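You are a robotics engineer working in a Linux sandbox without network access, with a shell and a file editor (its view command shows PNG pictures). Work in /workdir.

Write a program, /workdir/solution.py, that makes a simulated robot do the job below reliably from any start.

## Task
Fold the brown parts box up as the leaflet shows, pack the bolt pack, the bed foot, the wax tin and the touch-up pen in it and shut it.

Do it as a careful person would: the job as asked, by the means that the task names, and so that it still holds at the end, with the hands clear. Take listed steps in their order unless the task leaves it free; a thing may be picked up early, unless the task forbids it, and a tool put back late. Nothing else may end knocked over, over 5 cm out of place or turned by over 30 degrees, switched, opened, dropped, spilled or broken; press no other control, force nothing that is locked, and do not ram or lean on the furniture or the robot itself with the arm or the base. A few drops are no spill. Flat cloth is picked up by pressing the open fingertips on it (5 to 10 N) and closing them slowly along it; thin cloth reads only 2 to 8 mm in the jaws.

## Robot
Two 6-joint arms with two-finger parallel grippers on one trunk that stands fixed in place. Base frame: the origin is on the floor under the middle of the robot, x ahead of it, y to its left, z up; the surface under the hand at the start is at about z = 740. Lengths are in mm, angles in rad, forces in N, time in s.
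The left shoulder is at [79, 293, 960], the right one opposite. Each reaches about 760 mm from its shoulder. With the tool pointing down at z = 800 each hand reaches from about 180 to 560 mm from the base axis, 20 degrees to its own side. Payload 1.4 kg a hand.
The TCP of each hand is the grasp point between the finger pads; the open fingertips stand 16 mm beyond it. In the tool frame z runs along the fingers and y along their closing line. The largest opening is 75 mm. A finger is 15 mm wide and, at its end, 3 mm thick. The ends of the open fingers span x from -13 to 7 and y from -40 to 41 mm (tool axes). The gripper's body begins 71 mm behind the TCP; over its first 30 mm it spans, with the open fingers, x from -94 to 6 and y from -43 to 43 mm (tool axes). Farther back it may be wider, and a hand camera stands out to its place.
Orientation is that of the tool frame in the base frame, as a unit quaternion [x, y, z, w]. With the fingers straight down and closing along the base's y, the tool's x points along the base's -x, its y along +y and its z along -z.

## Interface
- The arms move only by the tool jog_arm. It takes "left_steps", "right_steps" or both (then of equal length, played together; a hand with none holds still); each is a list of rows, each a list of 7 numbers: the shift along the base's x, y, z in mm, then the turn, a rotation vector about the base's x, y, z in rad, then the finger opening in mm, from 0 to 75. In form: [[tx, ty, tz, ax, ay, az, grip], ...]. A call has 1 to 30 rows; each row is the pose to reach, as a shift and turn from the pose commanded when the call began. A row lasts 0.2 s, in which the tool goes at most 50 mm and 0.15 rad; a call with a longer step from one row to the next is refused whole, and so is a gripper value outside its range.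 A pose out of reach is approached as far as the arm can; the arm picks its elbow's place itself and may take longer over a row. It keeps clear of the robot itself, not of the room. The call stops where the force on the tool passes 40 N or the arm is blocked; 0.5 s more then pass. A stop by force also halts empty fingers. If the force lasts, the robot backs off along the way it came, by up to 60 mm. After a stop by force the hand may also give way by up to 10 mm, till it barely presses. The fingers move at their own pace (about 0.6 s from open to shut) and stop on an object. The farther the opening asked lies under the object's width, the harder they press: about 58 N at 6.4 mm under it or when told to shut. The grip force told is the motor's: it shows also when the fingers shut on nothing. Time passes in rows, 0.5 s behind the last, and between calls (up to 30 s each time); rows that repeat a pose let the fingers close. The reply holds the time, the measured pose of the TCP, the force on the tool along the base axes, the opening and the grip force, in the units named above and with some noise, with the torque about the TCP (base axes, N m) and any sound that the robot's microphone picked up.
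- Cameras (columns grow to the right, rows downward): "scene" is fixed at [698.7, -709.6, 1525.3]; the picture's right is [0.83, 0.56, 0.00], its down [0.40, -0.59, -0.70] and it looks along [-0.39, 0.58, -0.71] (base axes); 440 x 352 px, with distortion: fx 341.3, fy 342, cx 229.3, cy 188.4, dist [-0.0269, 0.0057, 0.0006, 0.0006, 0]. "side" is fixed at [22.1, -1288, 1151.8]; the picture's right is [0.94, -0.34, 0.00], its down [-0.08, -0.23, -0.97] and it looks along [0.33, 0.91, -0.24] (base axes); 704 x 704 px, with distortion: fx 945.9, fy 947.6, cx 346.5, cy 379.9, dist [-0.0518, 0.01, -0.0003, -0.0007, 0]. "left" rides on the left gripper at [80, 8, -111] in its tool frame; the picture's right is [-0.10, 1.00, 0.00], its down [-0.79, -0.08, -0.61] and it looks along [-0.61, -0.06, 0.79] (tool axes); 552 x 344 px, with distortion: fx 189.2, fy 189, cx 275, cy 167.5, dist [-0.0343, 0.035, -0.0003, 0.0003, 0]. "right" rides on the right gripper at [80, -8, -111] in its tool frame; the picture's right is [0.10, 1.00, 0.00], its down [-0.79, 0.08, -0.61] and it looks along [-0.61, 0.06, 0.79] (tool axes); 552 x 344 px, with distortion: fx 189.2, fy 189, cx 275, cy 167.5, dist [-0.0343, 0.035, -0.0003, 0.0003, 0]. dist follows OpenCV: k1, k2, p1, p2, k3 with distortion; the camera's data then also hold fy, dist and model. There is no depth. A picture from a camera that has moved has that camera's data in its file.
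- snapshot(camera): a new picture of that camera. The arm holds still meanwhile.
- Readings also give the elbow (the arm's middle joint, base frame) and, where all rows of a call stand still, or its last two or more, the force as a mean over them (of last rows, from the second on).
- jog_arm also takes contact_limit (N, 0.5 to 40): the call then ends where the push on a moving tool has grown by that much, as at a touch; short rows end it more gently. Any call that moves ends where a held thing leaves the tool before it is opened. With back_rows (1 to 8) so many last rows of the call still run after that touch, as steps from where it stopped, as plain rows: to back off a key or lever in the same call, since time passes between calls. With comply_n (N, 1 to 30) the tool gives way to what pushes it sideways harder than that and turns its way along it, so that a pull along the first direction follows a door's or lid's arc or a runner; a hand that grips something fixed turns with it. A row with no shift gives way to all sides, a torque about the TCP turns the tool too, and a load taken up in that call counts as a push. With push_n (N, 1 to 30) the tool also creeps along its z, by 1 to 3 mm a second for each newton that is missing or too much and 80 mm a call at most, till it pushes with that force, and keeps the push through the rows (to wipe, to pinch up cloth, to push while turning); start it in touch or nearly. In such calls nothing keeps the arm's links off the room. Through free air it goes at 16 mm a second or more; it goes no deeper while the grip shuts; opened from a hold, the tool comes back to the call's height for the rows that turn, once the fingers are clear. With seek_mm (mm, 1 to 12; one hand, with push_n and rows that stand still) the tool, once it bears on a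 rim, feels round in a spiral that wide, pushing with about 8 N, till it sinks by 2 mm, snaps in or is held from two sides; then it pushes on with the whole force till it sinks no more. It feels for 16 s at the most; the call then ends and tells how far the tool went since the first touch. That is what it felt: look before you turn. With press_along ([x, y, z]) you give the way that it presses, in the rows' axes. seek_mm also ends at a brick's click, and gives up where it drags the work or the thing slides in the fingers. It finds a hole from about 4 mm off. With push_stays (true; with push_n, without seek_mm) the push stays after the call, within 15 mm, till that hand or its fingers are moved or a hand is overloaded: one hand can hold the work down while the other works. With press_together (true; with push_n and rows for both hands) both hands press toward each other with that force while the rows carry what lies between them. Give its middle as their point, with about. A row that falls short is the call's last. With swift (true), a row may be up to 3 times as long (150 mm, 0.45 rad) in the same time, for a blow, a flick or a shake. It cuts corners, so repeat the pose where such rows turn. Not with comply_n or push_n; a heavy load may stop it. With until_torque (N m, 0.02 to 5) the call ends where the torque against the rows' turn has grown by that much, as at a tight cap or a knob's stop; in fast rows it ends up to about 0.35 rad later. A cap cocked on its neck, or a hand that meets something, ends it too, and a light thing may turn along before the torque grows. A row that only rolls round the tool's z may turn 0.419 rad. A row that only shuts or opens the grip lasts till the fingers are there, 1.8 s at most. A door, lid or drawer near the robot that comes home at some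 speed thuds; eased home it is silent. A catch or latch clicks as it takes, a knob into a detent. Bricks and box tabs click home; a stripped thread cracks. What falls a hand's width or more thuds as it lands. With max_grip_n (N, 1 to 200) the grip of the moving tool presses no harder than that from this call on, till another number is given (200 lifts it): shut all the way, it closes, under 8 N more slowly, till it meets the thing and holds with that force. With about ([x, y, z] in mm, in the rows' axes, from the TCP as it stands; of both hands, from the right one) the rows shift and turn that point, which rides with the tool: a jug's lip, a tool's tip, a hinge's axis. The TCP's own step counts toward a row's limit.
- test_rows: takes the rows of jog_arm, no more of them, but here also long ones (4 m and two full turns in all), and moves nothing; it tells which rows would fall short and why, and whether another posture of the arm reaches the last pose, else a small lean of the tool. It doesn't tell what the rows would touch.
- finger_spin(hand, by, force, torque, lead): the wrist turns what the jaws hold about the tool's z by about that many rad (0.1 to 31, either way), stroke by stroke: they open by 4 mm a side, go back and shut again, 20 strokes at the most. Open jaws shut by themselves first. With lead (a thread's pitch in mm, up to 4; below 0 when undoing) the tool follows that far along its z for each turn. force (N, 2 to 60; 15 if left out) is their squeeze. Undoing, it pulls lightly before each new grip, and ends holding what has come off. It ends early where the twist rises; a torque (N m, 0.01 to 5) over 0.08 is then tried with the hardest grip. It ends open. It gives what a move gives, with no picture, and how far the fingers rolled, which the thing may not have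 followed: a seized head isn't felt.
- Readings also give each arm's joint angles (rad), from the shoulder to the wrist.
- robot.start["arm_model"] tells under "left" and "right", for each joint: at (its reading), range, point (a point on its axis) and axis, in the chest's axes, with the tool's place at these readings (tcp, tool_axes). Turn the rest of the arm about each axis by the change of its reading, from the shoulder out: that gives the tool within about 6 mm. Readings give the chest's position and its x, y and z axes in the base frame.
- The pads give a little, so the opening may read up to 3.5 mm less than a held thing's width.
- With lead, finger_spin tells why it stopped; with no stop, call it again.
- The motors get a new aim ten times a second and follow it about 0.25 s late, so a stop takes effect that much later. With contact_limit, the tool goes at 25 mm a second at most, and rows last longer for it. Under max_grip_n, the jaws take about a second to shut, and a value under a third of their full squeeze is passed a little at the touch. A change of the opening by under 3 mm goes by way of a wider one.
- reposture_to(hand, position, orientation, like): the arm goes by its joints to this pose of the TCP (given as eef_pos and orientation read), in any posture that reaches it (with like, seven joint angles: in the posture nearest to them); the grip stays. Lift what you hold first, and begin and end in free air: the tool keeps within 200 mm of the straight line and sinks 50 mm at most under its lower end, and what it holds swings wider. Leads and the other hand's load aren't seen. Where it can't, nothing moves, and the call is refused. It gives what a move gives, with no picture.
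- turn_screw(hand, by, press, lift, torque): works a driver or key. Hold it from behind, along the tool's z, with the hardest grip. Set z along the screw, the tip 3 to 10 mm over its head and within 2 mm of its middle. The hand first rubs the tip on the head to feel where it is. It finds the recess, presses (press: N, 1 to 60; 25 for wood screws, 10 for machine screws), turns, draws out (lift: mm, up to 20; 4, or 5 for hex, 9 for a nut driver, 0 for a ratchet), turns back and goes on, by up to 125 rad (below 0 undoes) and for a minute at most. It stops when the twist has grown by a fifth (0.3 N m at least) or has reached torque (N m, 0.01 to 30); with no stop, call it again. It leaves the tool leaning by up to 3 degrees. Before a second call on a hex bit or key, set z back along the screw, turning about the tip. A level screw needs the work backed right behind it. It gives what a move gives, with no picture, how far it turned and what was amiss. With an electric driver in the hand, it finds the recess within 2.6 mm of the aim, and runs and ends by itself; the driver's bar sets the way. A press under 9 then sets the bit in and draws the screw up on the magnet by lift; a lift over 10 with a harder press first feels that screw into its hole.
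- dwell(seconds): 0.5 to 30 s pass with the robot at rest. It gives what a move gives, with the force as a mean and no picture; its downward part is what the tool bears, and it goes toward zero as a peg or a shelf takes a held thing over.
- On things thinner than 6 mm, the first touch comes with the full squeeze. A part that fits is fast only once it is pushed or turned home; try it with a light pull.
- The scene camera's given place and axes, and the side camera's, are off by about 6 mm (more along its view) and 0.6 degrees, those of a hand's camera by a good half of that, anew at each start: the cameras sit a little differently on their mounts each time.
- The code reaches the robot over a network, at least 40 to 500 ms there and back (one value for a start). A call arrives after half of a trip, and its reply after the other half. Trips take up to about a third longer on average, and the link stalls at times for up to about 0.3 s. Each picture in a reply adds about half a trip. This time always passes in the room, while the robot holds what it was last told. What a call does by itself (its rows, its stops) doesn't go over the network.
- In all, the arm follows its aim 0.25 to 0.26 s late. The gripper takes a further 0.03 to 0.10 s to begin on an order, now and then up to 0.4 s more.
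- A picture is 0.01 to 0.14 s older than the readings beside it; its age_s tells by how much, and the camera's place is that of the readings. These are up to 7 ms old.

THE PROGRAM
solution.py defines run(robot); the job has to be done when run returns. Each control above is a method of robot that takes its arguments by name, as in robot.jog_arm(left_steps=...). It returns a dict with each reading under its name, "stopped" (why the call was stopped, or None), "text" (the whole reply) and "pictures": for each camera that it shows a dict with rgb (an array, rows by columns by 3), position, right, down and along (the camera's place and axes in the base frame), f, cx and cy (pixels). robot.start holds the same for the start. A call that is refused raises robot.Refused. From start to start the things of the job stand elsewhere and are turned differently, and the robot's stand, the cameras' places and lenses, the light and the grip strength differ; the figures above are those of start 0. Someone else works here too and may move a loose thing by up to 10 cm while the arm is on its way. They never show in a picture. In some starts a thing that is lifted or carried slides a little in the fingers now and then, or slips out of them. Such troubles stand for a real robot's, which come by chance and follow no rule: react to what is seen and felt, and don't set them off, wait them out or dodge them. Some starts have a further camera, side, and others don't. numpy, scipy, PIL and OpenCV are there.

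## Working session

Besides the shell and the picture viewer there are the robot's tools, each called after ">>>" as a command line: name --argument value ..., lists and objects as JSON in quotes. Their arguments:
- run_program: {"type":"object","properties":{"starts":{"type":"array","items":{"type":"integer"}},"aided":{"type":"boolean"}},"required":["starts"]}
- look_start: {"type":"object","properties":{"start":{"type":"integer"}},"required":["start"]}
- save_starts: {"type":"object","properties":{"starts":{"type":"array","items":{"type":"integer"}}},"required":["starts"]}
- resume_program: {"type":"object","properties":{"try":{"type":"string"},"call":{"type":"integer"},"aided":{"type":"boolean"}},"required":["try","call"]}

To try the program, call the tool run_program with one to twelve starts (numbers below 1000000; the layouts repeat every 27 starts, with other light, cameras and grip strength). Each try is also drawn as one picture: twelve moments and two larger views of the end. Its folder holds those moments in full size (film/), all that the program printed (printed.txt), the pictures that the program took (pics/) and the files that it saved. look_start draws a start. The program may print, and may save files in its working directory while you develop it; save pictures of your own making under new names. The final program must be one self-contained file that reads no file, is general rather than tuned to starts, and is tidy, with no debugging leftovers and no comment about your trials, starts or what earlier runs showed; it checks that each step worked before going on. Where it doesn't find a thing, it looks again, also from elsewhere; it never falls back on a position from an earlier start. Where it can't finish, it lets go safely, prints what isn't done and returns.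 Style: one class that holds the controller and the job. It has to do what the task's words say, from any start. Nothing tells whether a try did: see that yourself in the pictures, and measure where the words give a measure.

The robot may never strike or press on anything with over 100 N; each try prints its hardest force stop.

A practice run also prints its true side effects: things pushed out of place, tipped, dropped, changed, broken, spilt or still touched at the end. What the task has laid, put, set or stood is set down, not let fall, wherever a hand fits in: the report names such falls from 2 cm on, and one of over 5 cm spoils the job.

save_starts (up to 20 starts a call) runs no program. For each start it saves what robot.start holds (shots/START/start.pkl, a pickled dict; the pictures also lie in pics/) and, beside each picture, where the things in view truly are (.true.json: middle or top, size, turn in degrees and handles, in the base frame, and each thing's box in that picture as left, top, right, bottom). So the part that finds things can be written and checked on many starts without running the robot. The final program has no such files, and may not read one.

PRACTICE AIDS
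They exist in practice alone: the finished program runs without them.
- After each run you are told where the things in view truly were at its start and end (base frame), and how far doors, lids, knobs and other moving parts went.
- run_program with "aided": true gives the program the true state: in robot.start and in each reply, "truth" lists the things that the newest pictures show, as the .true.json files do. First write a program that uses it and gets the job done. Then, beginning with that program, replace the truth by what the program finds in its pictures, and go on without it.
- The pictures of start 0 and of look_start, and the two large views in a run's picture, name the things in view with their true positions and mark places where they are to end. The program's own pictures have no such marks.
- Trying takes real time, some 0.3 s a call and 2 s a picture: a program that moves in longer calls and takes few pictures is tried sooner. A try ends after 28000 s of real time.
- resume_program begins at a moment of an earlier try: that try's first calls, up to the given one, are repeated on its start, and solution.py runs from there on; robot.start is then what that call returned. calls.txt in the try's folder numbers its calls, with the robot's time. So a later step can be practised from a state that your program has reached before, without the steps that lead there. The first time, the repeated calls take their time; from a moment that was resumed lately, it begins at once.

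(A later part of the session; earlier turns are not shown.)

```bash
cd /workdir && cat src/s3_lid.py src/s4_pack.py
```

```text
    def press_home(self):
        """Press on the front wall's ridge until the inner wall's tabs click into the base."""
        h = self.front_hand
        for along in (0, 45, -45):
            place = apply(self.box, (along, -92.5, 56))
            R = self.stance(h, self.fingertip(h, Z, (0.1, 0), (0, 1))[:3, :3], lambda R: (
                (withdrawn(tip_at(R, place), by), 0, self.maps(), -14 * Z, ()) for by in (0, 40)), alone=True)
            T = tip_at(R, place)
            self.approach(h, withdrawn(T, 35), 0)
            self.confirm(h)
            self.enter(h, T, 12)
            for press in (4, 9, 15):
                self.move({h: self.arm[h].loaded(shifted(T, -3 * Z), (0, 0, 16), -press * Z)}, speed=5)
            self.dbg('ridge',h)
            self.move({h: [T, withdrawn(T, 40)]})
            if self.clicks >= 2:
                return

    def lock_front(self, h):
        """Roll the inner wall over until both tabs have clicked. If it is down already, pressing on it may do."""
        if self.attempt:
            self.rest_both()
            self.observe(*LINKED["top"])
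        if self.angles["front"] > 78:
            self.angles.update(TRAY)
            self.press_home()
        if self.clicks < 2:
            self.roll_over(h)

    # The lid

    def hold_front(self, grasp, then=()):
        """Pinch the finished front wall."""
        h = self.front_hand
        self.approach(h, withdrawn(grasp, 55), 44, then)
        self.confirm(h)
        self.enter(h, grasp, 38)
        self.settle(h, grasp)
        if not 4 < self.fingers(h, 0) < 14:
            raise Failed("the fingers missed the front wall")

    def front_grasp(self, along, leans, tilts=(0,)):
        foot, axis, _ = self.crease("front")
        for lean in leans:
            grasp = self.box @ tool((lean, 0, -1), -X, (along, -93, 26))
            if all(self.workable(self.front_hand, about(foot, axis, -tilt) @ withdrawn(grasp, by), 8,
                                 self.maps(about(foot, axis, -tilt) @ self.box), -Z, ("side-", "top", "front", "inner",
                                                                                     "front ear+", "front ear-"))
                   for tilt, by in [(0, 55)] + [(tilt, 0) for tilt in tilts]):
                return grasp
        raise Cramped("the front wall is out of reach")

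    def on_lid(self, R, spot, box, back, lid, push=0, off=0):
        """The stand of a fingertip that pushes on the lid from outside."""
        maps = self.maps(box, back=back, lid=lid)
        normal = maps["lid"][:3, 2]
        T = shifted(self.touching("lid", R, spot, maps["lid"]), -off * normal)
        return T, 0, {name: shifted(M, 5 * normal) for name, M in maps.items()}, push * normal, ()

    def raise_back(self):
        """Tip the tray up by its front wall, put a fingertip under the lid and lay the tray down against it."""
        h, o, box = self.lid_hand, self.front_hand, self.box
        foot, axis, _ = self.crease("front")
        grasp = self.front_grasp(-20, (0.35, 0.2, 0.5, 0, 0.7), (0, 25, 50))

        def tipped(T, tilt):
            return about(foot, axis, -tilt) @ T

        def stand(R, tilt, *state):
            return self.on_lid(R, (0, 170 + tilt / 5), tipped(box, tilt), *state)
        way = [(50, 0, 0, 0, 22), (50, 10, 3, 2), *((tilt, 62 - tilt, 4, 4.5) for tilt in (38, 25, 12, 0)),
               (0, 75, 5, 5), (0, 90, 8, 5.5), (0, 90, 15, 8)]
        R = self.stance(h, self.fingertip(h, Z, (0.3, -1.6), (0, -1))[:3, :3],
                        lambda R: (stand(R, *step) for step in way[::2]), [grasp], alone=True)
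        first = withdrawn(stand(R, *way[0])[0], 25)
        self.rest(o, [first], only_if_needed=True)
        self.stand_by(h, [self.maps(tipped(box, tilt)) for tilt in (0, 15, 30, 40, 50)])
        self.hold_front(grasp)
        self.move({o: [tipped(grasp, tilt) for tilt in range(10, 51, 10)]})
        self.dbg('tipped','scene')
        try:
            self.travel(h, first, 0, self.maps(tipped(box, 47)))
        except Failed:
            self.move({o: [tipped(grasp, tilt) for tilt in range(40, -1, -10)]})
            raise
        for step in way:
            T, _, _, force, _ = stand(R, *step)
            self.move({h: self.arm[h].loaded(T, (0, 0, 16), force),
                       o: self.arm[o].loaded(tipped(grasp, step[0]), (0, 0, 0), -force - 2 * Z, 100 * step[3] * axis)})
        self.wait(HOLD)
        self.dbg('raised',o)
        self.move({h: [stand(R, 0, back, 10)[0] for back in (80, 65, 50, 40)]})
        self.move({h: withdrawn(self.at(h), 40)})
        self.fingers(o, 40)
        self.move({o: withdrawn(grasp, 55)})
        self.angles.update(back=42, lid=15)

    def stand_by(self, h, states):
        """Take a hand to the nearest place that is clear of the box in all of these states."""
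        o = other_hand(h)
        other, side = self.arm[o].balls(self.at(o), 75), 1 if h == "left" else -1
        places = [self.fingertip(h, (x, side * y, z), lean, (-1, 0)) for y, x, z, lean in
                  product((330, 390, 450), (300, 240, 200), (900, 950), ((0.3, -0.4), (0, 0)))]
        rooms = [min(20, *(self.room(h, T, 0, maps, other) for maps in states)) for T in places]
        self.travel(h, places[np.argmax(rooms)], 0)

    def shut(self):
        """Push the lid over while the other hand holds the tray, tuck its flap in and press it down."""
        h, o, box, axis = self.lid_hand, self.front_hand, self.box, self.crease("back")[1]

        def stand(R, back, lid, *push):
            return self.on_lid(rot(axis, (back + lid - 60) / 2.6) @ R, (-20, 250), box, back, lid, *push)

        def pushing(back, lid, force, off=0):
            T, _, _, along, _ = stand(R, back, lid, force, off)
            return self.arm[h].loaded(T, (0, 0, 16), along if back + lid < 120 else -force * Z)

        def push_through(*steps):
            for back, lid, force in steps:
                if back + lid > self.angles["back"] + self.angles["lid"]:
                    self.move({h: pushing(back, lid, force)}, speed=12)
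                    self.angles.update(back=back, lid=lid - 3)
        first = self.angles["back"], self.angles["lid"], 0, 12
        R = self.stance(h, self.fingertip(h, Z, (0.3, -1.9), (-1, -0.5))[:3, :3], lambda R: (
            stand(R, *step) for step in (first, (75, 22, 3), (88, 38, 4), (90, 90, 10))), alone=True)
        self.fingers(h, 0)
        self.approach(h, withdrawn(stand(R, *first)[0], 25), 0)
        if sum(first[:2]) < 118:
            grasp = self.front_grasp(-45, (0.6, 0.45, 0.75, 0.3))
            self.hold_front(grasp)
            self.move({o: self.arm[o].loaded(grasp, (0, 0, 0), 2 * box[:3, 1] - 3 * Z)})
            self.move({h: pushing(*first)}, speed=12)
            push_through((60, 20, 2), (75, 22, 3), (86, 28, 3), (88, 38, 4))
            self.dbg('half',o)
            self.fingers(o, 24)
            away = [withdrawn(about(grasp[:3, 3], axis, turn) @ grasp, by) for turn, by in ((12, 40), (20, 55))]
            self.move({o: [away[0], shifted(away[1], -100 * box[:3, 1])]}, {o: [24, 75]})
        push_through((88, 50, 4))
        for push in (2.5, 3.5, 4.5):
            if sum(first[:2]) > 169 or self.tuck(lambda lid: pushing(90, lid, 3), push):
                break
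        self.move({h: [shifted(pushing(90, 90, force), -8 * box[:3, 1]) for force in (5, 12)]}, speed=8)
        self.wait(30)
        self.dbg('pressed',o)
        self.move({h: [shifted(self.at(h), by) for by in (0 * Z, 20 * Z, 70 * Z + 30 * box[:3, 1])]}, speed=8)
        self.angles.update(back=89, lid=90, flap=89)
        self.rest_both()
        self.wait(10)

    def feel_lid(self):
        """Tell the angle of the half-shut lid by the fingertip that holds it down."""
        balls = self.arm[self.lid_hand].balls(self.at(self.lid_hand), 0)
        touched = [lid for lid in np.arange(50, 92, 0.5)
                   if panel_gap(balls, self.maps(back=90, lid=lid)["lid"], "lid").min() < 0]
        self.angles.update(back=90, lid=max(touched, default=50))
        return self.angles["lid"]

    def tuck(self, pushing, push):
        """Stop the lid just short of the front wall, push its flap in and lead it down. Tells whether it went in."""
        h, o, inward = self.lid_hand, self.front_hand, self.box[:3, 1]

        def finger(y, z, force=0):
            T = self.box @ tool((0.2, 1.3, -1), (-1, 1, 1), (0, y, z))
            return self.arm[o].loaded(T, (0, 0, 16), force * inward)
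        lag = 0
        for lid in (60, 66, 70, 72):
            aim = lid + lag
            self.move({h: pushing(aim)}, speed=8)
            lag = np.clip(aim - self.feel_lid(), -4, 6)
        self.glance()
        height = apply(inv(self.box) @ self.maps(lid=self.feel_lid())["lid"], PANELS["flap"][1])[2] - 26
        self.travel(o, withdrawn(finger(-112, height), 30), 0)
        self.move({o: finger(-112, height)})
        self.settle(o, finger(-112, height))
        self.dbg(f'tuck ready {self.feel_lid()} lag {lag}',o)
        self.move({o: finger(-81, height, push), h: shifted(pushing(aim), -7 * inward)}, speed=5)
        self.dbg(f'tuck pushed {self.feel_lid()}',o)
        self.move({o: finger(-81, 61, push), h: [shifted(pushing(lid + lag), -8 * inward) for lid in (79, 83)]}, speed=3)
        self.feel_lid()
        self.glance()
        inside = apply(inv(self.box) @ self.at(o), (0, 0, 16))[1] > -88.5 and self.feel_lid() > 77
        self.dbg(f'tuck down {self.feel_lid()} {inside}',o)
        self.move({o: withdrawn(finger(-112, 68), 60)}, speed=12)
        return inside

    # The things to pack

    def grasps(self, name, start, goals):
        """The best hand and grasp (in the item's frame) to take an item to one of some poses, and that pose."""
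        maps, options = self.maps(), []

        def margin(h, T, spread):
            opening = min(BREADTH[name] + spread, 75)
            tips = self.arm[h].balls(T, opening)
            least = min(self.margin(h, pose, opening, maps, -Z / 2) for pose in (skimming(T), self.hover(T)))
            return min(least, 12, 12 + self.clearance(tips[tips[:, 3] <= 5], name) * 3)

        def reaches(h, T):
            return self.arm[h].solve(skimming(T))[1] > 0.07
        for turn, lean, tilt in product(range(0, 360, SYMMETRY[name]), (0, -10, -20, -28, 10), (0, 10, -10)):
            grasp = tool((sind(lean), sind(tilt), -cosd(lean)), X, (10 + abs(tilt) * BREADTH[name] / 150) * Z, (-2, 0, 9))
            options.append((abs(lean) / 5 + abs(tilt) / 2, frame(rot(Z, turn)) @ grasp))
        for turn, skew, lean, short in product(range(0, 360, SYMMETRY[name]), (0, 8, -8), (36, 43, 50, 55), (0, 0.6, 1)):
            grasp = tool((-sind(lean), 0, -cosd(lean)), -Z, (short * SLACK[name] - 7, 0, lean / 3.7))
            options.append((lean / 5 + abs(skew) / 3 + 5 * short, frame(rot(Z, turn + skew)) @ grasp))
        best = (-np.inf,)
        for (cost, grasp), h in product(sorted(options, key=lambda option: option[0]), HANDS):
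            taking = margin(h, start @ grasp, 22) if 12 - cost > best[0] and reaches(h, start @ grasp) else -1
            for goal in goals:
                if taking >= 0 and taking - cost > best[0] and reaches(h, goal @ grasp):
                    least = min(taking, margin(h, goal @ grasp, 8))
                    if least >= 0 and least - cost > best[0]:
                        best = least - cost, h, grasp, goal
        return best[1:]

    def hover(self, T):
        """The pose from which a hand sets out for a grasp."""
        return shifted(withdrawn(T, 75 if self.near_box(T) else 45), np.interp(T[2, 2], (-0.86, -0.6), (0, 70)) * Z)

    def close_look(self, name, h):
        """Look at an item from just above it or, if that does not show it, from a little higher up."""
        before, here = self.items[name], self.corrected(h, self.aim[h])
        if not self.sight(name, self.look(h)):
            self.travel(h, shifted(withdrawn(here, 45), 45 * Z))
            if not self.sight(name, self.look(h, *self.fixed) if self.attempt > 2 else self.look(h)):
                raise Failed(f"the {name} is no longer where it was")
            self.travel(h, here)
        turned = [self.items[name] @ frame(rot(Z, turn)) for turn in range(0, 360, 1 if name == TIN else SYMMETRY[name])]
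        self.items[name] = min(turned, key=lambda T: abs(twist_to(before, T)[5]))
        change = twist_to(before, self.items[name])
        self.pr('close',name,fmt(change[[0,1,5]]),self.terr(name))
        if np.linalg.norm(change) > 35:
            raise Failed(f"the {name} has moved")

    def carry(self, name, h, grasp, goal):
        """Pick an item up and set it down at a pose."""
        def above(T):
            return self.hover(T @ grasp)

        def set_down(T):
            self.travel(h, above(T))
            self.enter(h, shifted(T @ grasp, 8 * Z), 20)
            self.move({h: shifted(self.corrected(h, self.aim[h]), -9 * Z)}, speed=4)
            self.items[name], held = T, self.opening(h) > BREADTH[name] - 12
            del self.carried[h]
            self.fingers(h, BREADTH[name] + 8)
            self.move({h: withdrawn(self.corrected(h, self.aim[h]), 25)}, speed=8)
            self.move({h: above(T)})
            if not held:
                raise Failed(f"the {name} slipped from the fingers")
        self.approach(h, above(self.items[name]), 75, [above(goal)])
        self.close_look(name, h)
        start = self.items[name]
        self.move({h: above(start)}, {h: min(BREADTH[name] + 22, 75)})
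        self.enter(h, start @ grasp, 26 / -grasp[2, 2])
        self.settle(h, start @ grasp, 2)
        self.move({h: []}, {h: 0}, hold=1)
        self.dbg('grasp',h)
        if not -12 < self.opening(h) - BREADTH[name] < 6:
            raise Failed(f"the fingers missed the {name}")
        self.carried[h] = name, inv(grasp)
        del self.items[name]
        try:
            self.move({h: above(start)}, speed=12)
            set_down(goal)
        except Failed:
            if h in self.carried and self.opening(h) > BREADTH[name] - 12:
                set_down(start)
            raise
        finally:
            self.carried.pop(h, None)

    def draw_near(self, name):
        """Drag in an item that is too far off to be grasped: in a light pinch or, if it is too wide, by its far edge."""
        item, maps = self.items[name], self.maps()
        h = HANDS[int(item[1, 3] < 0)]
        outward = unit((item[:3, 3] - self.arm[h].point[0]) * (1, 1, 0))
        wide = np.ptp(apply(item, SHAPES[name]) @ np.cross(outward, Z)) > (57 if name == FOOT else 62)
        opening, way = 0 if wide else 75, -45 * outward

        def hold(short, pitch, roll):
            T, R = self.items[name], tool(outward * cosd(pitch) - Z * sind(pitch), -Z, Z)[:3, :3] @ rot(Z, roll)
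            if not wide:
                return tip_at(R, T[:3, 3] + (6 - short) * outward + 14 * Z)
            size, across = SHAPES[name].max(0), outward @ T[:3, :2]
            end = np.array([-np.sign(across[0]) * (size[0] - 14), 0])
            edge = np.min((size[:2] - end * np.sign(across)) / (abs(across) + 1e-6))
            return tip_at(R, apply(T, (*end, size[2])) + edge * outward + R @ (-7, 0, 21 - short))

        def has_room(style):
            return all(self.workable(h, shifted(T, by), opening, maps, 0 * Z) for by in (0, way)
                       for T in (shifted(skimming(hold(*style)), (0 if wide else 6) * Z), self.hover(hold(*style))))
        styles = product(range(0, 16, 3), range(45, 21, -2), (0, 30, -30, 45, -45) if wide else (0,))
        style = next(filter(has_room, styles), None)
        if style is None:
            raise Failed(f"the {name} is out of reach")
        self.pr('draw',name,style,0)
        self.approach(h, self.hover(hold(*style)), 75)
        self.close_look(name, h)
        T = hold(*style)
        self.move({h: shifted(T, 20 * Z)}, {h: opening}, speed=6, hold=4)
        self.settle(h, shifted(T, 20 * Z), 3)
        path = [self.arm[h].loaded(shifted(T, by), (0, 0, 16), -2.5 * wide * Z) for by in (0, way)]
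        self.move({h: path[0]}, speed=3, hold=4)
        if not wide:
            self.settle(h, T, 2, 2)
            self.move({h: []}, {h: 0}, hold=3, squeeze=5)
        self.move({h: path[1]}, speed=4, squeeze=5)
        self.dbg('drawn',h)
        self.items[name] = shifted(self.items[name], way)
        self.fingers(h, opening)
        self.move({h: [shifted(self.at(h), 25 * Z), self.hover(shifted(T, way))]}, {h: [opening, 75]}, speed=12)

    def blank_gap(self, name, T):
        """How much farther than it needs to be an item is from where the blank will be slid to and worked on."""
        poses, balls = list(self.poses.values()), item_balls(name, T)
        swept = [(blend(a, b, s), 14) for a, b in zip([self.box, *poses], poses) for s in (0.2, 0.4, 0.6, 0.8)]
        return min(panel_gap(balls, box, panel).min() - need for box, need in swept + [(box, 32) for box in poses]
                   for panel in PANELS)

    def free_places(self, name):
        """The poses on the table in which an item is out of everything's way, the handiest first."""
        spots = table_grid(30).reshape(-1, 3)
        spots = spots[(spots[:, 0] > self.edge + 65) & (spots[:, 1] > self.wall - 1220)]
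        reach = np.linalg.norm(abs(spots[:, :2]) - self.arm["left"].point[0, :2], axis=1)
        cost = np.linalg.norm(spots - self.items[name][:3, 3], axis=1) + 2 * np.maximum(reach - 450, 0)
        for spot in spots[[i for i in np.argsort(cost) if 200 < reach[i] < 580]]:
            ball = np.array([[*spot, 35]])
            if self.clearance(ball, name) > 25 and all(panel_gap(ball, self.box, panel) > 15 for panel in PANELS):
                turned = (frame(rot(Z, turn), spot) for turn in range(0, 360, 45))
                yield from (T for T in turned if self.blank_gap(name, T) > 8 and self.clearance(item_balls(name, T), name) > 25)

    def take_to(self, name, goals):
        """Move an item to one of some poses. If need be, it is first drawn nearer or laid down another way round."""
        for _ in range(6):
            self.find_item(name)
            start = self.items[name]
            self.pr('item',name,fmt(self.items[name][:2,3]),self.terr(name))
            if plan := self.grasps(name, start, goals):
                return self.carry(name, *plan)
            stops = islice((T for T in islice(self.free_places(name), 400) if self.grasps(name, T, goals)), 30)
            if plan := self.grasps(name, start, [start]) and self.grasps(name, start, list(stops)):
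                self.carry(name, *plan)
            else:
                self.draw_near(name)
        raise Failed(f"the {name} cannot be grasped")

    def is_inside(self, name):
        corners = apply(inv(self.box) @ self.items[name], SHAPES[name])
        return (abs(corners[:, :2] - (0, 4)) < (83, 86)).all()

    def pack(self, name):
        """Set an item down at its place in the tray, and see that it lies there."""
        self.observe()
        self.find_item(name)
        if not self.is_inside(name):
            x, y, turn = LAYOUT[name]
            place = proper(self.box @ frame(rot(Z, turn), (x, y, 3)))
            self.take_to(name, [place @ frame(rot(Z, turn)) for turn in range(0, 360, SYMMETRY[name])])
            self.move({}, dict.fromkeys(HANDS, 75))
            self.find_item(name)
        self.pr('packed',name,fmt(apply(inv(self.box),self.items[name][:3,3])),self.terr(name))
        if self.is_inside(name):
            self.packed.append(name)

    def put_aside(self, name):
        self.find_item(name)
        if self.blank_gap(name, self.items[name]) <= 0:
            self.take_to(name, list(islice(self.free_places(name), 64)))
            self.find_item(name)

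    def clear_table(self):
        """Put aside the items that lie where the blank will be slid to and worked on."""
        for name in SHAPES:
            self.achieve(f"finding the {name}", lambda: name in self.items, Job.find_item, name)
        for name in SHAPES:
            self.achieve(f"putting the {name} aside",
                         lambda: name in self.items and self.blank_gap(name, self.items[name]) > 0, Job.put_aside, name)
```

```bash
cd /workdir && cat src/s5_main.py src/dev.py; cat x.py
```

```text
    # The job

    def draw_back(self, h):
        """Ease off, open the fingers a little and draw a hand back from whatever it touches."""
        for _ in range(2):
            T, opening = self.at(h), self.opening(h)
            balls = self.arm[h].balls(T, opening)
            if lowest(balls) > 32 and (self.box is None or box_gap(balls, self.maps()) > 14):
                return
            with suppress(Failed):
                self.move({h: T}, {h: min(opening + 20, 75) * (opening > 1)}, hold=1)
                self.move({h: [withdrawn(T, 35), shifted(withdrawn(T, 55), 15 * Z)]}, speed=12)

    def let_go(self):
        for h in sorted(HANDS, key=lambda h: self.opening(h) < 1):
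            self.draw_back(h)

    def achieve(self, what, done, step, *args, watch=None, tries=5):
        """Repeat a step until it has had its effect, looking at the watched creases after each go."""
        for attempt in range(tries):
            if done():
                return
            self.attempt = attempt
            self.mark(what)
            try:
                step(self, *args)
            except Failed as trouble:
                self.pr(f"{what}: {trouble}")
                self.let_go()
                self.observe(*watch or ())
                if isinstance(trouble, Cramped) and watch:
                    self.make_room(step, *args)
            else:
                if watch is not None:
                    self.observe(*watch)
        if not done():
            raise Unfinished(what)

    def make_room(self, step, *args):
        """Take the hands back, and slide the box to the nearest pose at which a rehearsal of a step goes through."""
        def works(box):
            with suppress(Failed):
                if box is self.box or box[0, 3] > self.edge + 50 and self.box_clearance(box) > 0:
                    step(Rehearsal(self, box), *args)
                    return True
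            return False
        self.rest_both()
        if works(self.box):
            return
        shifts = np.array(list(product((0, -25, 25, -50, 38), (0, -40, 40), [0], [0], [0], (0, -10, 10))))
        tight = []
        for shift in sorted(shifts, key=lambda shift: np.linalg.norm(shift * (1, 0.7, 0, 0, 0, 3))):
            if works(twisted(self.box, shift)):
                if works(twisted(self.box, 0.7 * shift)):
                    return self.move_box(twisted(self.box, shift), 9)
                tight.append(twisted(self.box, shift))
        if tight:
            self.move_box(tight[0], 6)

    def work_pose(self, x, y, turn, behind, inset, far_side=90):
        """The pose nearest to a liked one at which the blank is clear of the leaflet and the wall."""
        T = frame(rot(Z, turn), (max(x, self.edge + inset), y, TABLE))
        if self.front_hand == "left":
            T = np.diag([1, -1, 1, 1]) @ T
        else:
            T[1, 3] = min(y, self.wall - behind)
        rim = placed(fold(np.eye(4), {"side+": far_side}), RIM_PANEL, RIM)
        while self.leaflet_gap(np.c_[apply(T, rim), np.full(len(RIM), 8)]) < 0:
            T[0, 3] -= 5
        return T

    def move_box(self, goal, within=16):
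        """Slide the box to a pose, or as near to it as it will go."""
        def there():
            miss = twist_to(self.box, goal)
            return np.linalg.norm(miss[:2]) < within and abs(miss[5]) < 4.5
        with suppress(Unfinished):
            self.achieve("sliding the box", there, Job.slide, goal, watch=(), tries=6)

    def bend_to(self, what, names, enough, step, *args, tries=5):
        """Repeat a step until some creases together stay bent by enough."""
        self.achieve(what, lambda: sum(self.angles[name] for name in names) > enough, step, *args, tries=tries,
                     watch=LINKED.get(names[0], names))

    def turn_ears(self, goals, enough, h, spot):
        self.pin(other_hand(h), spot, press=14)
        for name, goal in goals.items():
            self.glance()
            if self.angles[name] < enough:
                self.turn_ear(name, h, goal)
        self.unpin(other_hand(h))

    def prepare(self):
        self.poses = {name: self.work_pose(*liked) for name, liked in WORK.items()}
        self.pr('edge',self.edge,'wall',self.wall,'leaflet',fmt(self.leaflet[:2,3]),[fmt(T[:2,3]) for T in self.poses.values()],[(n,self.terr(n)) for n in self.items])
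        self.clear_table()

    def fold_sides(self):
        for name in ("side+", "side-"):
            ear = HANDLES[name]
            for _ in range(5):
                if self.angles[name] < 25 and self.angles[ear] < 24:
                    self.move_box(self.poses[name], 16 if self.poses[name][0, 3] > 400 else 9)
                    self.bend_to(f"lifting the {ear}", [ear], 24, Job.pry, ear, tries=9)
                with suppress(Unfinished):
                    self.bend_to(f"folding the {name}", [name], 77, Job.bend, name, tries=2)
            self.bend_to(f"folding the {name}", [name], 77, Job.bend, name, tries=1)

    def fold_ears(self):
        self.move_box(self.poses["front"])
        for end, h, spot, goals, enough in (("front", self.front_hand, (-10, 260), (138, 138), 68),
                                            ("back", self.lid_hand, (0, -122), (160, 150), 77)):
            ears = {f"{end} ear{mark}": goal for mark, goal in zip("+-", goals)}
            self.achieve(f"turning the {end} ears in", lambda: all(self.angles[name] >= enough for name in ears),
                         Job.turn_ears, ears, enough, h, spot, watch=list(ears), tries=6)

    def fold_front(self):
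        h = self.front_hand
        self.move_box(self.poses["front"])
        self.bend_to("raising the front wall", ["front"], 18, Job.lift_front, h)
        self.bend_to("creasing the front wall's top", ["top", "inner"], 45, Job.crease_top, h)
        self.achieve("locking the inner wall", lambda: self.clicks >= 2, Job.lock_front, h, watch=LINKED["top"], tries=7)
        self.locked = True
        self.angles.update(TRAY)

    def fold_lid(self):
        self.move_box(self.poses["lid"])
        for name, enough, liked in (("wing+", 80, 85), ("wing-", 80, 85), ("flap", 78, 82)):
            self.bend_to(f"folding the {name}", [name], 60, Job.bend, name)
            with suppress(Unfinished):
                self.bend_to(f"sharpening the {name}", [name], liked, Job.sharpen, name, tries=2)
            self.bend_to(f"sharpening the {name}", [name], enough, Job.sharpen, name, tries=3)

    def fold_back(self):
        self.move_box(self.poses["back"])
        self.bend_to("raising the back wall", ["back"], 30, Job.raise_back)

    def pack_all(self):
        for name in SHAPES:
            self.achieve(f"packing the {name}", lambda: name in self.packed, Job.pack, name, tries=8)

    def shut_lid(self):
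        self.rest_both()
        self.observe("back", "lid")
        self.bend_to("shutting the lid", ["back", "lid"], 173, Job.shut, tries=3)
        views = self.look(*self.fixed, *HANDS)
        if self.agreement(views, flap=28) > self.agreement(views) + 20:
            raise Unfinished("the lid's flap sticks out")

    def stages(self):
        return {"looking at the table": self.survey, "making room for the blank": self.prepare,
                "folding the sides up": self.fold_sides, "turning the ears in": self.fold_ears,
                "folding the front wall": self.fold_front, "folding the lid's wings and flap": self.fold_lid,
                "raising the back wall": self.fold_back, "packing": self.pack_all, "shutting the lid": self.shut_lid}

    def run(self):
        """Go through the stages in order; if one cannot be finished, let go and tell what is left."""
        left = self.stages()
        try:
            for name, stage in self.stages().items():
                stage()
                del left[name]
        except (Failed, Unfinished) as trouble:
            self.let_go()
            self.rest_both()
            print(f"Gave up ({trouble}). Not done: {', '.join(left)}.")


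class Rehearsal(Job):
    """A copy of the job that moves nothing; it tells whether the hands would have room for a step."""

    def __init__(self, job, box):
        self.__dict__.update({key: copy(value) for key, value in vars(job).items() if key != "robot"}, box=box)

    def read(self, h):
        return self.aim[h]

    def opening(self, h):
        return max(self.grip[h], 5)

    def move(self, paths, grip=None, **_):
        self.aim.update({h: self.corrected(h, T, -1) for h, path in paths.items() for T in np.reshape(path, (-1, 4, 4))})
        self.grip.update({h: np.ravel(opening)[-1] for h, opening in (grip or {}).items()})

    def glance(self, *_, **__):
        return 1

    wait = confirm = glance
    pr = dbg = glance


def run(robot):
    Job(robot).run()

import pickle, glob, time, traceback
np.set_printoptions(suppress=True,precision=1,linewidth=200,legacy='1.25')
NAMES={'front wall':'front','wall top':'top','inner wall':'inner','back wall':'back','lid':'lid','lid flap':'flap'}
for _w,_m in (('left','-'),('right','+')): NAMES.update({_w+' side':'side'+_m,_w+' front ear':'front ear'+_m,_w+' back ear':'back ear'+_m,_w+' lid wing':'wing'+_m})
def ab(n): return n.replace('front ear','fe').replace('back ear','be').replace('side','s').replace('wing','w')
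def fmt(v,d=0): return ','.join(f'{round(x,d)+0.:.{d}f}' for x in np.ravel(v))
class Spy:
    def __init__(s,robot):
        s.r=robot; s.start=robot.start; s.Refused=robot.Refused; s.n=0; s.log=open('log.pkl','wb'); s.truth={}; s.age={}; s.f=open('log.txt','w'); s.note(robot.start); s.moved=0; s.bad=0
    def pr(s,*a): print(*a,file=s.f); s.f.flush()
    def note(s,r):
        for t in r.get('truth') or []: s.truth[t['name']]=t; s.age[t['name']]=s.n
    def __getattr__(s,name):
        def call(**kw):
            r=getattr(s.r,name)(**kw); s.n+=1; s.note(r)
            if name!='snapshot':
                s.moved=s.n
                extra=[l for l in r['text'].split('\n') if not l.startswith(('left_','right_','chest','time_s','left joints','right joints','stops so far'))]
                if extra: s.pr('  !!',s.n,[x.replace('hand out of reach, approached as far as the arm can','OOR')[:130] for x in extra])
            pickle.dump(dict(n=s.n,name=name,kw=kw,r={k:v for k,v in r.items() if k!='pictures'}),s.log); s.log.flush()
            return r
        return call
class Dev(Job):
    def pr(s,*a): s.robot.pr(*a)
    def tparts(s):
        flip=s.box is not None and np.linalg.det(s.box)<0; o={}
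        for n,t in s.robot.truth.items():
            if n[16:] in NAMES and s.robot.age[n]>=s.robot.moved:
                k=NAMES[n[16:]]; o[k.translate(str.maketrans('+-','-+')) if flip else k]=t
        return o
    def tang(s): return {k:t['now'] for k,t in s.tparts().items()}
    def tbox(s):
        b=s.robot.truth['brown parts box']; P=s.tparts(); flip=s.box is not None and np.linalg.det(s.box)<0
        a=[(0,0,1.5)];w=[b['centre']]
        for k,t in P.items():
            if PANELS[k][0]=='base':
                u=np.cross(PANELS[k][2],Z)*(-1 if flip else 1)
                for d in (-60,60): a.append(PANELS[k][1]+d*u); w.append(np.array(t['pivot'])+d*np.array(t['axis']))
        S=np.diag([-1. if flip else 1,1,1])
        if len(a)<3: return frame(rot(Z,b['yaw'])@S,[*b['centre'][:2],740])
        a=np.array(a)@S;w=np.array(w);R=Rot.align_vectors(w-w.mean(0),a-a.mean(0))[0].as_matrix()
        return frame(R@S,w.mean(0)-R@a.mean(0))
    def st(s,tag,h=None,pt=(0,0,16)):
        o=f'{s.robot.n} {tag}'
        if h: o+=f' {h[0]} tip {fmt(apply(inv(s.box)@s.at(h),pt))} g {s.opening(h)}/{s.reply[h+"_grip_force"]:.0f}'
        if s.robot.truth:
            o+=f' | dB {fmt(twist_to(s.box,s.tbox())[[0,1,2,5]])} '+' '.join(f'{ab(k)}={v:.0f}' for k,v in sorted(s.tang().items()) if abs(v-s.shown.get(k,0))>1.4 and not s.shown.update({k:v}))
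        s.pr(o)
    shown={}; adrift=set()
    def look(s,*cams):
        V=[]
        for c in cams: V+=super().look(c); V[-1].n=s.robot.n
        return V
    def snap(s,*cams):
        for v in s.look(*cams): s.draw(v,False)
    def draw(s,v,model=True):
        im=v.rgb.astype(np.uint8).copy()
        if model:
            maps=s.maps(); i,flat,found,n,w=card_edges(v,v.pose,maps,np.full(len(RIM),3.))
            for u,ww in zip(v.project(placed(maps,RIM_PANEL[i],flat)),w): cv2.circle(im,tuple(u.round().astype(int).tolist()),1 if v.camera in HANDS else 0,(0,255,0) if ww>.7 else (0,0,255) if ww>0 else (255,0,0),-1)
        if v.camera not in HANDS and s.box is not None:
            c=v.project(apply(s.box,[0,40,30])); k=np.linalg.norm(v.pose[:3,3]-s.box[:3,3])/v.focal[0]/1.0
            im=cv2.warpAffine(im,np.array([[k,0,276-k*c[0]],[0,k,172-k*c[1]]]),(552,344),flags=cv2.INTER_CUBIC)
        cv2.imwrite(f'ov_{v.n:04d}.jpg',cv2.putText(im,f'{v.n} {v.camera}',(5,20),0,.6,(255,0,0),2)[...,::-1],[1,93])
    def dbg(s,tag,c):
        if VERBOSE is True or any(tag.startswith(v) for v in VERBOSE): s.snap(c); s.st(tag,c if c in HANDS else None)
    def terr(s,name):
        t=s.robot.truth.get(name)
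        if not t or name not in s.items: return ''
        T=s.items[name]; return f"err {fmt(np.array(t['centre'][:2])-T[:2,3])},{(np.degrees(np.arctan2(T[1,0],T[0,0]))-t['yaw']+45)%90-45:.0f} z{t['centre'][2]:.0f}"
    def keep(s,kind,views,**kw):
        pickle.dump(dict(state=s.state(),views=[{**{k:x for k,x in v.__dict__.items() if k not in('log','traits','rgb')},'hidden':np.packbits(v.hidden>0)} for v in views],tang=s.tang(),tbox=s.tbox() if s.robot.truth else None,**kw),open(f'{kind}_{s.robot.n:04d}.pkl','wb'))
    def update(s,views,names=(),lift=0):
        s.keep('obs',views,names=names,lift=lift); b0=s.box; t=time.time()
        r=super().update(views,names,lift); T=s.tang()
        o=f'{s.robot.n} obs {r:.2f} box {fmt(s.box[:2,3])},{np.degrees(np.arctan2(s.box[1,0],s.box[0,0])):.0f} mv {fmt(twist_to(b0,s.box)[range(6) if lift else [0,1,5]])}'
        if s.robot.truth: o+=f' err {fmt(twist_to(s.box,s.tbox())[[0,1,2,5]])}'
        s.pr(o,*[f'{ab(k)}={s.angles[k]:.0f}'+(f'({T[k]:.0f})' if k in T else '') for k in PANELS if k in names or abs(T.get(k,s.angles[k])-s.angles[k])>6])
        for v in views: s.draw(v)
        if CHEAT and s.robot.truth: s.cheat(); return 1
        return r
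    def state(s): return {k:v for k,v in s.__dict__.items() if k not in('robot','arm')}
    def mark(s,tag=''):
        pickle.dump(s.state(),open(f'mark_{s.robot.moved}.pkl','wb')); tag and s.pr(f'== {tag} #{s.attempt} M{s.robot.moved} t={s.reply["time_s"]:.0f} real={time.time()-T0:.0f} cpu={time.process_time():.0f}')
    def cheat(s):
        s.box=s.tbox(); s.angles.update(s.tang())
T0=time.time(); VERBOSE=(); CHEAT=False; STOP=99
cv2.setNumThreads(1)
def main(j):
    for j.stage in range(getattr(j,'stage',0),min(STOP,len(j.stages()))):
        j.mark(); list(j.stages().values())[j.stage]()
    j.stage+=1; j.mark('END')
def run(robot):
    spy=Spy(robot)
    if 'RESUME' in globals():
        j=Dev.__new__(Dev); j.__dict__.update(pickle.load(open('/workdir/runs/%03d_start%d'%tuple(map(int,RESUME[0].split('.')))+f'/mark_{RESUME[1]}.pkl','rb'))); j.robot=spy; j.arm={h:Arm(j.model[h],np.array([0,0,960.])) for h in HANDS}; spy.n=spy.moved=RESUME[1]; spy.note(robot.start); j.__dict__.setdefault('seen',dict(j.angles)); j.adrift=set(HANDS); j.__dict__.setdefault('locked',j.clicks>1); j.locked and j.angles.update(TRAY); j.poses={n:j.work_pose(*l) for n,l in WORK.items()}; j.stage=globals().get('STAGE',j.stage)
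    else: j=Dev(spy); j.model=robot.start['arm_model']
    try: main(j)
    except (Failed,Unfinished) as e: spy.pr('GAVE UP',repr(e))
    except Exception: spy.pr('\n'.join(l[:150] for l in traceback.format_exc().split('\n') if l.strip(' ~^'))[-600:])
VERBOSE=('rock up','half','tuck','pressed','drawn','curled')
```

```bash
cd /workdir && for d in runs/085_start* runs/084_start*; do echo "$d"; grep -h "bend wing\|bend flap\|sharpen" $d/log.txt | cut -c1-60 | tr '\n' ';'; echo; grep -h "obs" $d/log.txt | grep -o "w[+-]=[0-9]*([0-9]*)\|flap=[0-9]*([0-9]*)" | head -5 | tr '\n' ' '; echo; grep "pressed" $d/log.txt | cut -c1-160;  tail -3 $d/log.txt | grep obs | cut -c1-160; done 2>&1 | head -130
```

```text
runs/085_start143
bend wing+ ('left', -1, 30, -12) -50 58 tilt 45 ('right', 1,;bend wing- ('left', 1, -45, 40) -55 53 tilt 25 ('right', 1, ;== sharpening the wing- #0 M551 t=956 real=1081 cpu=65;sharpen wing- ('left', 1, -30, 12) 0 36;bend flap ('left', -1, 30, 0) -55 53 tilt 25 ('right', 1, 0,;
w+=89(88) w-=85(85) w-=93(92) flap=88(87) flap=80(86) 
945 pressed r tip -7,-158,104 g 0.0/41 | dB 4,-1,0,0 back=90 be-=91 flap=89 lid=92
954 obs 0.86 box 416,-22,4 mv 0,-2,0 err 4,1,0,0 top=88(78) inner=92(101) back=90(87) lid=88(91)
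runs/085_start144
bend wing+ ('left', -1, 30, -12) -50 58 tilt 45 ('right', 1,;bend wing- ('left', 1, -45, 40) -55 53 tilt 25 ('right', 1, ;bend flap ('left', -1, 15, -45) -55 53 tilt 25 ('right', 1, ;
w+=90(88) w-=87(85) w-=76(85) flap=85(86) flap=84(121) 
887 pressed r tip -8,-159,104 g 0.0/38 | dB -3,1,1,0 back=90 be-=91 flap=89 lid=92
896 obs 0.87 box 390,-20,3 mv 1,0,0 err -5,1,1,0 top=88(79) inner=92(100) back=91(90) lid=87(92) w+=82(88) be-=81(91)
runs/085_start145
bend wing+ ('left', -1, 30, -12) -50 58 tilt 45 ('right', 1,;bend wing- ('left', -1, -15, 40) -55 45 tilt 25 ('right', 1,;== sharpening the wing- #0 M534 t=983 real=1078 cpu=62;sharpen wing- ('left', -1, -15, 12) 0 32;bend flap ('left', -1, 30, 0) -55 58 tilt 25 ('right', 1, 0,;
w+=89(88) w-=80(79) w-=95(91) flap=89(89) flap=88(122) 
902 pressed r tip -7,-159,102 g 0.1/40 | dB 10,-3,0,1 flap=89 lid=92
910 obs 0.81 box 407,-16,4 mv 3,0,2 err 7,-3,0,-1 top=88(80) inner=92(99) back=91(87) lid=87(90) w-=81(91)
runs/085_start146
bend wing+ ('left', -1, 30, -12) -50 58 tilt 45 ('right', 1,;bend wing- ('left', -1, -15, 40) -55 49 tilt 35 ('right', 1,;== sharpening the wing- #0 M495 t=956 real=1064 cpu=58;sharpen wing- ('left', -1, -15, 12) 0 34;bend flap ('left', -1, 30, 0) -55 53 tilt 25 ('right', 1, 0,;
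w+=89(88) w-=84(82) w-=96(91) w-=84(91) flap=87(86) 
860 pressed r tip -8,-158,103 g 0.0/45 | dB -6,-2,0,0 back=90 flap=89 lid=92
869 obs 0.87 box 391,-18,3 mv -2,-1,1 err -4,-1,0,0 top=88(81) inner=92(98) back=91(87) lid=87(91) w-=81(91)
runs/085_start149
bend wing+ ('left', -1, 30, -12) -50 58 tilt 45 ('right', 1,;bend wing- ('left', 1, -45, 40) -55 53 tilt 25 ('right', 1, ;bend flap ('left', -1, 15, -45) -55 53 tilt 25 ('right', 1, ;
w+=91(88) w-=85(86) flap=86(86) flap=84(124) w-=81(88) 
881 pressed r tip -8,-158,102 g 0.0/36 | dB -5,1,-1,0 flap=89 lid=92
890 obs 0.85 box 391,-19,3 mv 0,0,0 err -5,1,0,0 top=88(79) inner=92(100) back=91(90) lid=88(92) be-=82(90)
runs/085_start151
bend wing+ ('left', -1, 30, -12) -50 58 tilt 45 ('right', 1,;bend wing- ('left', 1, -45, 40) -55 53 tilt 25 ('right', 1, ;== sharpening the wing- #0 M557 t=936 real=1055 cpu=77;sharpen wing- ('left', 1, -30, 12) 0 34;bend flap ('left', -1, 30, 0) -55 53 tilt 25 ('right', 1, 0,;
w+=91(88) w-=84(85) w-=91(91) flap=87(86) w-=84(91) 
886 pressed r tip -7,-158,105 g 0.0/44 | dB -3,-2,0,0 flap=89 lid=92
895 obs 0.88 box 396,-17,2 mv 0,2,0 err -3,-4,0,0 top=88(81) inner=92(98) back=91(87) lid=87(91) w-=83(91)
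runs/085_start153
bend wing+ ('left', -1, 30, -12) -50 58 tilt 45 ('right', 1,;bend wing- ('left', -1, -15, 40) -45 49 tilt 35 ('right', 1,;== sharpening the wing- #0 M593 t=1016 real=1184 cpu=73;sharpen wing- ('left', 1, -30, 12) 0 36;bend flap ('left', -1, 30, 0) -55 53 tilt 25 ('right', 1, 0,;
w+=90(88) w-=83(82) w-=94(93) flap=87(87) flap=93(87) 
907 pressed r tip -8,-159,103 g 0.0/37 | dB 8,-2,0,-1 flap=89 lid=92
916 obs 0.88 box 395,-12,1 mv 0,0,-1 err 8,-2,0,0 back=90(87) lid=87(91) w+=80(88) w-=84(92)
runs/085_start156
bend wing+ ('left', -1, 30, -12) -50 58 tilt 45 ('right', 1,;bend wing- ('left', -1, -15, 40) -55 45 tilt 25 ('right', 1,;== sharpening the wing- #0 M551 t=1117 real=1186 cpu=72;sharpen wing- ('left', -1, -15, 12) 0 32;bend flap ('left', -1, 30, 0) -55 53 tilt 25 ('right', 1, 0,;
w+=89(88) w-=80(79) w-=90(89) flap=87(86) w-=82(89) 
876 pressed r tip -7,-158,103 g 0.1/44 | dB 2,-2,0,0 flap=89 lid=92
885 obs 0.93 box 394,-7,1 mv 0,1,0 err 2,-3,-1,0 back=91(87) lid=87(91) w+=78(88)
runs/085_start158
bend wing+ ('left', -1, 30, -12) -50 58 tilt 45 ('right', 1,;bend wing- ('left', -1, -15, 40) -45 49 tilt 35 ('right', 1,;== sharpening the wing- #0 M588 t=1007 real=1149 cpu=68;sharpen wing- ('left', 1, -30, 12) 0 36;bend flap ('left', -1, 30, 0) -55 53 tilt 25 ('right', 1, 0,;
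w+=89(88) w-=83(83) w-=91(91) flap=87(86) w-=83(91) 
956 pressed r tip -8,-158,101 g 0.3/37 | dB 1,0,-1,0 back=90 be-=91 flap=89 lid=92 s+=90
964 obs 0.89 box 390,-23,3 mv 0,-1,0 err 1,1,-1,0 top=88(81) back=90(87) lid=88(91) w+=79(88) w-=73(90)
runs/085_start159
bend wing+ ('left', -1, 30, -12) -50 58 tilt 45 ('right', 1,;bend wing- ('left', 1, -45, 40) -55 53 tilt 25 ('right', 1, ;bend flap ('left', -1, 15, -45) -55 53 tilt 25 ('right', 1, ;
w+=90(88) w-=89(86) flap=88(86) w-=79(86) w-=79(85) 
878 pressed r tip -8,-158,103 g 0.3/43 | dB 0,-8,-1,0 flap=89 lid=92
887 obs 0.86 box 392,-23,4 mv 1,-5,0 err -1,-3,-1,0 top=88(78) inner=92(101) back=91(90) lid=88(92) w+=76(88)
runs/085_start160
bend wing+ ('left', -1, 30, -12) -50 58 tilt 45 ('right', 1,;== sharpening the wing+ #0 M527 t=1048 real=1158 cpu=66;sharpen wing+ ('left', -1, 0, -12) 0 36;bend wing- ('left', -1, -15, 40) -55 45 tilt 25 ('right', 1,;== sharpening the wing- #0 M579 t=1175 real=1271 cpu=71;sharpen wing- ('left', -1, -15, 12) 0 32;bend flap ('left', -1, 30, 0) -55 58 tilt 25 ('right', 1, 0,;
w+=85(88) w+=89(90) w-=81(79) w-=97(91) flap=89(88) 
876 pressed r tip -9,-158,103 g 0.0/38 | dB 0,-3,-1,0 back=90 flap=89 lid=92
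885 obs 0.89 box 393,-22,4 mv 1,-1,0 err -1,-2,-1,0 top=88(79) inner=92(100) back=91(87) lid=86(90) be-=80(89) w-=70(91)
runs/085_start161
bend wing+ ('right', -1, 30, -12) -50 58 tilt 45 ('left', 1,;bend wing- ('right', 1, -45, 40) -55 53 tilt 25 ('left', 1, ;bend flap ('right', -1, 30, 0) -55 53 tilt 25 ('left', 1, 0,;
w+=88(88) w-=89(85) flap=87(86) w-=80(87) flap=87(122) 
972 pressed l tip -7,-158,103 g 0.0/46 | dB 6,-1,0,0 flap=89 lid=92
981 obs 0.92 box 394,23,-4 mv 0,1,0 err 5,-2,1,0 top=88(80) inner=92(99) back=91(90) lid=88(92) be-=81(90)
runs/084_start135
bend wing+ ('left', -1, 30, -12) -50 58 tilt 45 ('right', 1,;bend wing- ('left', -1, -15, 40) -50 49 tilt 45 ('right', 1,;== sharpening the wing- #0 M555 t=956 real=1234 cpu=57;sharpen wing- ('left', 1, -30, 12) 0 36;bend flap ('left', -1, 30, 0) -55 53 tilt 25 ('right', 1, 0,;
w+=90(88) w-=83(82) w-=92(91) flap=87(86) flap=74(88) 
874 pressed r tip -9,-159,102 g 0.0/44 | dB 4,-10,0,2 flap=89 lid=92
883 obs 0.92 box 398,-32,3 mv 2,-10,1 err 2,0,0,1 top=88(81) inner=92(98) back=90(87) lid=88(91) flap=74(88) be-=83(89) w-=83(91)
runs/084_start137
bend wing+ ('left', -1, 30, -12) -50 58 tilt 45 ('right', 1,;bend wing- ('left', -1, -15, 40) -55 45 tilt 25 ('right', 1,;== sharpening the wing- #0 M553 t=936 real=1225 cpu=67;sharpen wing- ('left', -1, -15, 12) 0 32;bend flap ('left', -1, 30, 0) -55 58 tilt 25 ('right', 1, 0,;
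w+=89(88) w-=80(79) w-=92(90) flap=89(88) flap=81(89) 
842 pressed r tip -8,-158,101 g 0.2/40 | dB 9,-13,-1,2 flap=89 lid=92
851 obs 0.90 box 396,-32,6 mv 4,-11,1 err 6,-2,-1,0 top=88(79) inner=92(100) back=90(87) lid=88(90) flap=81(89) w-=82(90)
runs/084_start139
bend wing+ ('left', -1, 30, -12) -50 58 tilt 45 ('right', 1,;bend wing- ('left', -1, -15, 40) -50 49 tilt 45 ('right', 1,;== sharpening the wing- #0 M560 t=946 real=1257 cpu=65;sharpen wing- ('left', 1, -30, 12) 0 34;bend flap ('left', -1, 30, 0) -55 53 tilt 25 ('right', 1, 0,;
w+=87(88) w-=82(81) w-=91(90) flap=87(86) w-=83(90) 
867 pressed r tip -9,-159,101 g 0.0/43 | dB 5,-34,0,6 flap=11 lid=88
914 pressed r tip -7,-158,105 g 0.0/43 | dB 38,-137,0,10 back=54 be+=87 be-=89 lid=58
1010 obs 0.90 box 519,-356,25 mv 0,0,0 err -4,0,0,0 back=35(34) lid=38(39)
runs/084_start140
bend wing+ ('left', -1, 30, -12) -50 58 tilt 45 ('right', 1,;bend wing- ('left', -1, -15, 40) -55 45 tilt 25 ('right', 1,;== sharpening the wing- #0 M589 t=986 real=1322 cpu=65;sharpen wing- ('left', -1, -15, 12) 0 32;bend flap ('left', -1, 30, 0) -55 58 tilt 25 ('right', 1, 0,;
w+=89(88) w-=80(79) w-=93(91) flap=89(88) flap=78(89) 
877 pressed r tip -7,-158,103 g 0.2/42 | dB 11,-14,0,1 flap=89 lid=92
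886 obs 0.89 box 395,-35,6 mv 4,-11,1 err 8,-3,0,0 back=89(87) lid=89(91) flap=78(89) w-=83(90)
runs/084_start142
bend wing+ ('left', -1, 30, -12) -50 58 tilt 45 ('right', 1,;bend wing- ('left', -1, -15, 40) -55 45 tilt 25 ('right', 1,;== sharpening the wing- #0 M565 t=988 real=1281 cpu=66;sharpen wing- ('left', 1, -45, 12) 0 36;== sharpening the wing- #1 M585 t=1040 real=1321 cpu=68;sharpen wing- ('left', 1, -45, -15) 0 36;bend flap ('left', -1, 30, 0) -55 58 tilt 25 ('right', 1, 0,;
w+=88(88) w-=79(79) w-=81(81) w-=82(81) flap=92(88) 
879 pressed r tip -8,-159,102 g 0.3/40 | dB -1,-5,-1,2 flap=89 lid=92
888 obs 0.86 box 425,-27,7 mv 0,-5,2 err -1,0,-1,0 top=88(81) back=91(90) lid=88(92) w-=79(88)
runs/084_start143


807 obs 0.84 box 403,-15,-0 mv 0,-3,0 err 3,4,0,0 front=54(52) top=60(34) inner=47(73)
runs/084_start144


489 obs 0.90 box 400,-22,3 mv 0,0,0 err -5,2,1,0 be+=83 be-=3(89)
runs/084_start145
bend wing+ ('left', -1, 30, -12) -50 58 tilt 45 ('right', 1,;bend wing- ('left', -1, -15, 40) -55 45 tilt 25 ('right', 1,;== sharpening the wing- #0 M533 t=990 real=1320 cpu=59;sharpen wing- ('left', 1, -45, 12) 0 36;bend flap ('left', -1, 30, 0) -55 58 tilt 25 ('right', 1, 0,;== sharpening the flap #0 M583 t=1108 real=1432 cpu=63;sharpen flap ('left', -1, 15, 0) 0 35;
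w+=89(88) w-=79(79) w-=89(86) flap=81(88) flap=91(92) 
835 obs 0.90 box 407,-17,4 mv 0,0,0 err 7,-3,1,-1
runs/084_start146
bend wing+ ('left', -1, 30, -12) -50 58 tilt 45 ('right', 1,;bend wing- ('left', -1, -15, 40) -55 49 tilt 35 ('right', 1,;== sharpening the wing- #0 M510 t=976 real=1261 cpu=56;sharpen wing- ('left', -1, -15, 12) 0 34;bend flap ('left', -1, 30, 0) -55 53 tilt 25 ('right', 1, 0,;
w+=89(88) w-=84(82) w-=96(91) w-=84(91) flap=87(86) 
820 pressed r tip -8,-159,104 g 0.0/45 | dB 2,-24,0,5 flap=11 lid=88
864 pressed r tip -7,-158,106 g 0.2/44 | dB 35,-141,0,12 back=52 be+=87 be-=90
961 obs 0.91 box 515,-356,24 mv 0,0,0 err -5,-2,0,0 top=88(82) back=37(36) lid=37(39) flap=86(35)
runs/084_start148
bend wing+ ('left', -1, 30, -12) -50 58 tilt 45 ('right', 1,;bend wing- ('left', 1, -45, 40) -55 53 tilt 25 ('right', 1, ;== sharpening the wing- #0 M619 t=1280 real=1512 cpu=69;sharpen wing- ('left', -1, -15, 12) 0 34;bend flap ('left', -1, 30, 0) -55 53 tilt 25 ('right', 1, 0,;
w+=89(88) w-=79(87) w-=93(90) w-=83(90) w-=82(90) 
945 pressed r tip -6,-157,104 g 0.1/39 | dB 8,-9,-1,1 flap=89 lid=92
953 obs 0.88 box 399,-97,12 mv 0,-8,1 err 8,-1,-1,0 top=88(82) back=89(87) lid=90(91)
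runs/084_start158
bend wing+ ('left', -1, 30, -12) -45 58 tilt 35 ('right', 1,;bend wing- ('left', -1, -15, 40) -50 49 tilt 45 ('right', 1,;== sharpening the wing- #0 M589 t=1034 real=1342 cpu=65;sharpen wing- ('left', 1, -30, 12) 0 36;bend flap ('left', -1, 30, 0) -55 53 tilt 25 ('right', 1, 0,;
w+=89(88) w-=83(82) w-=91(91) flap=86(86) w-=83(91) 
934 pressed r tip -9,-161,102 g 0.0/40 | dB 12,-40,0,3 flap=11 lid=88
968 pressed r tip -8,-159,105 g 0.0/41 | dB 2,9,-1,0 flap=9 lid=88
976 obs 0.84 box 402,-62,6 mv 0,5,0 err 2,4,-1,0 top=88(81) back=90(90) lid=85(86) flap=47(31) w-=82(91)
runs/084_start161
bend wing+ ('right', -1, 30, -12) -50 58 tilt 45 ('left', 1,;bend wing- ('right', -1, -15, 40) -55 45 tilt 25 ('left', 1,;== sharpening the wing- #0 M629 t=1022 real=1384 cpu=74;sharpen wing- ('right', 1, -30, 12) 0 34;bend flap ('right', -1, 30, 0) -55 53 tilt 25 ('left', 1, 0,;
w+=88(87) w-=81(79) w-=92(91) flap=87(85) 
883 obs 0.95 box 388,13,-4 mv 0,0,0 err 6,0,0,0 top=88(81) inner=92(98)
```

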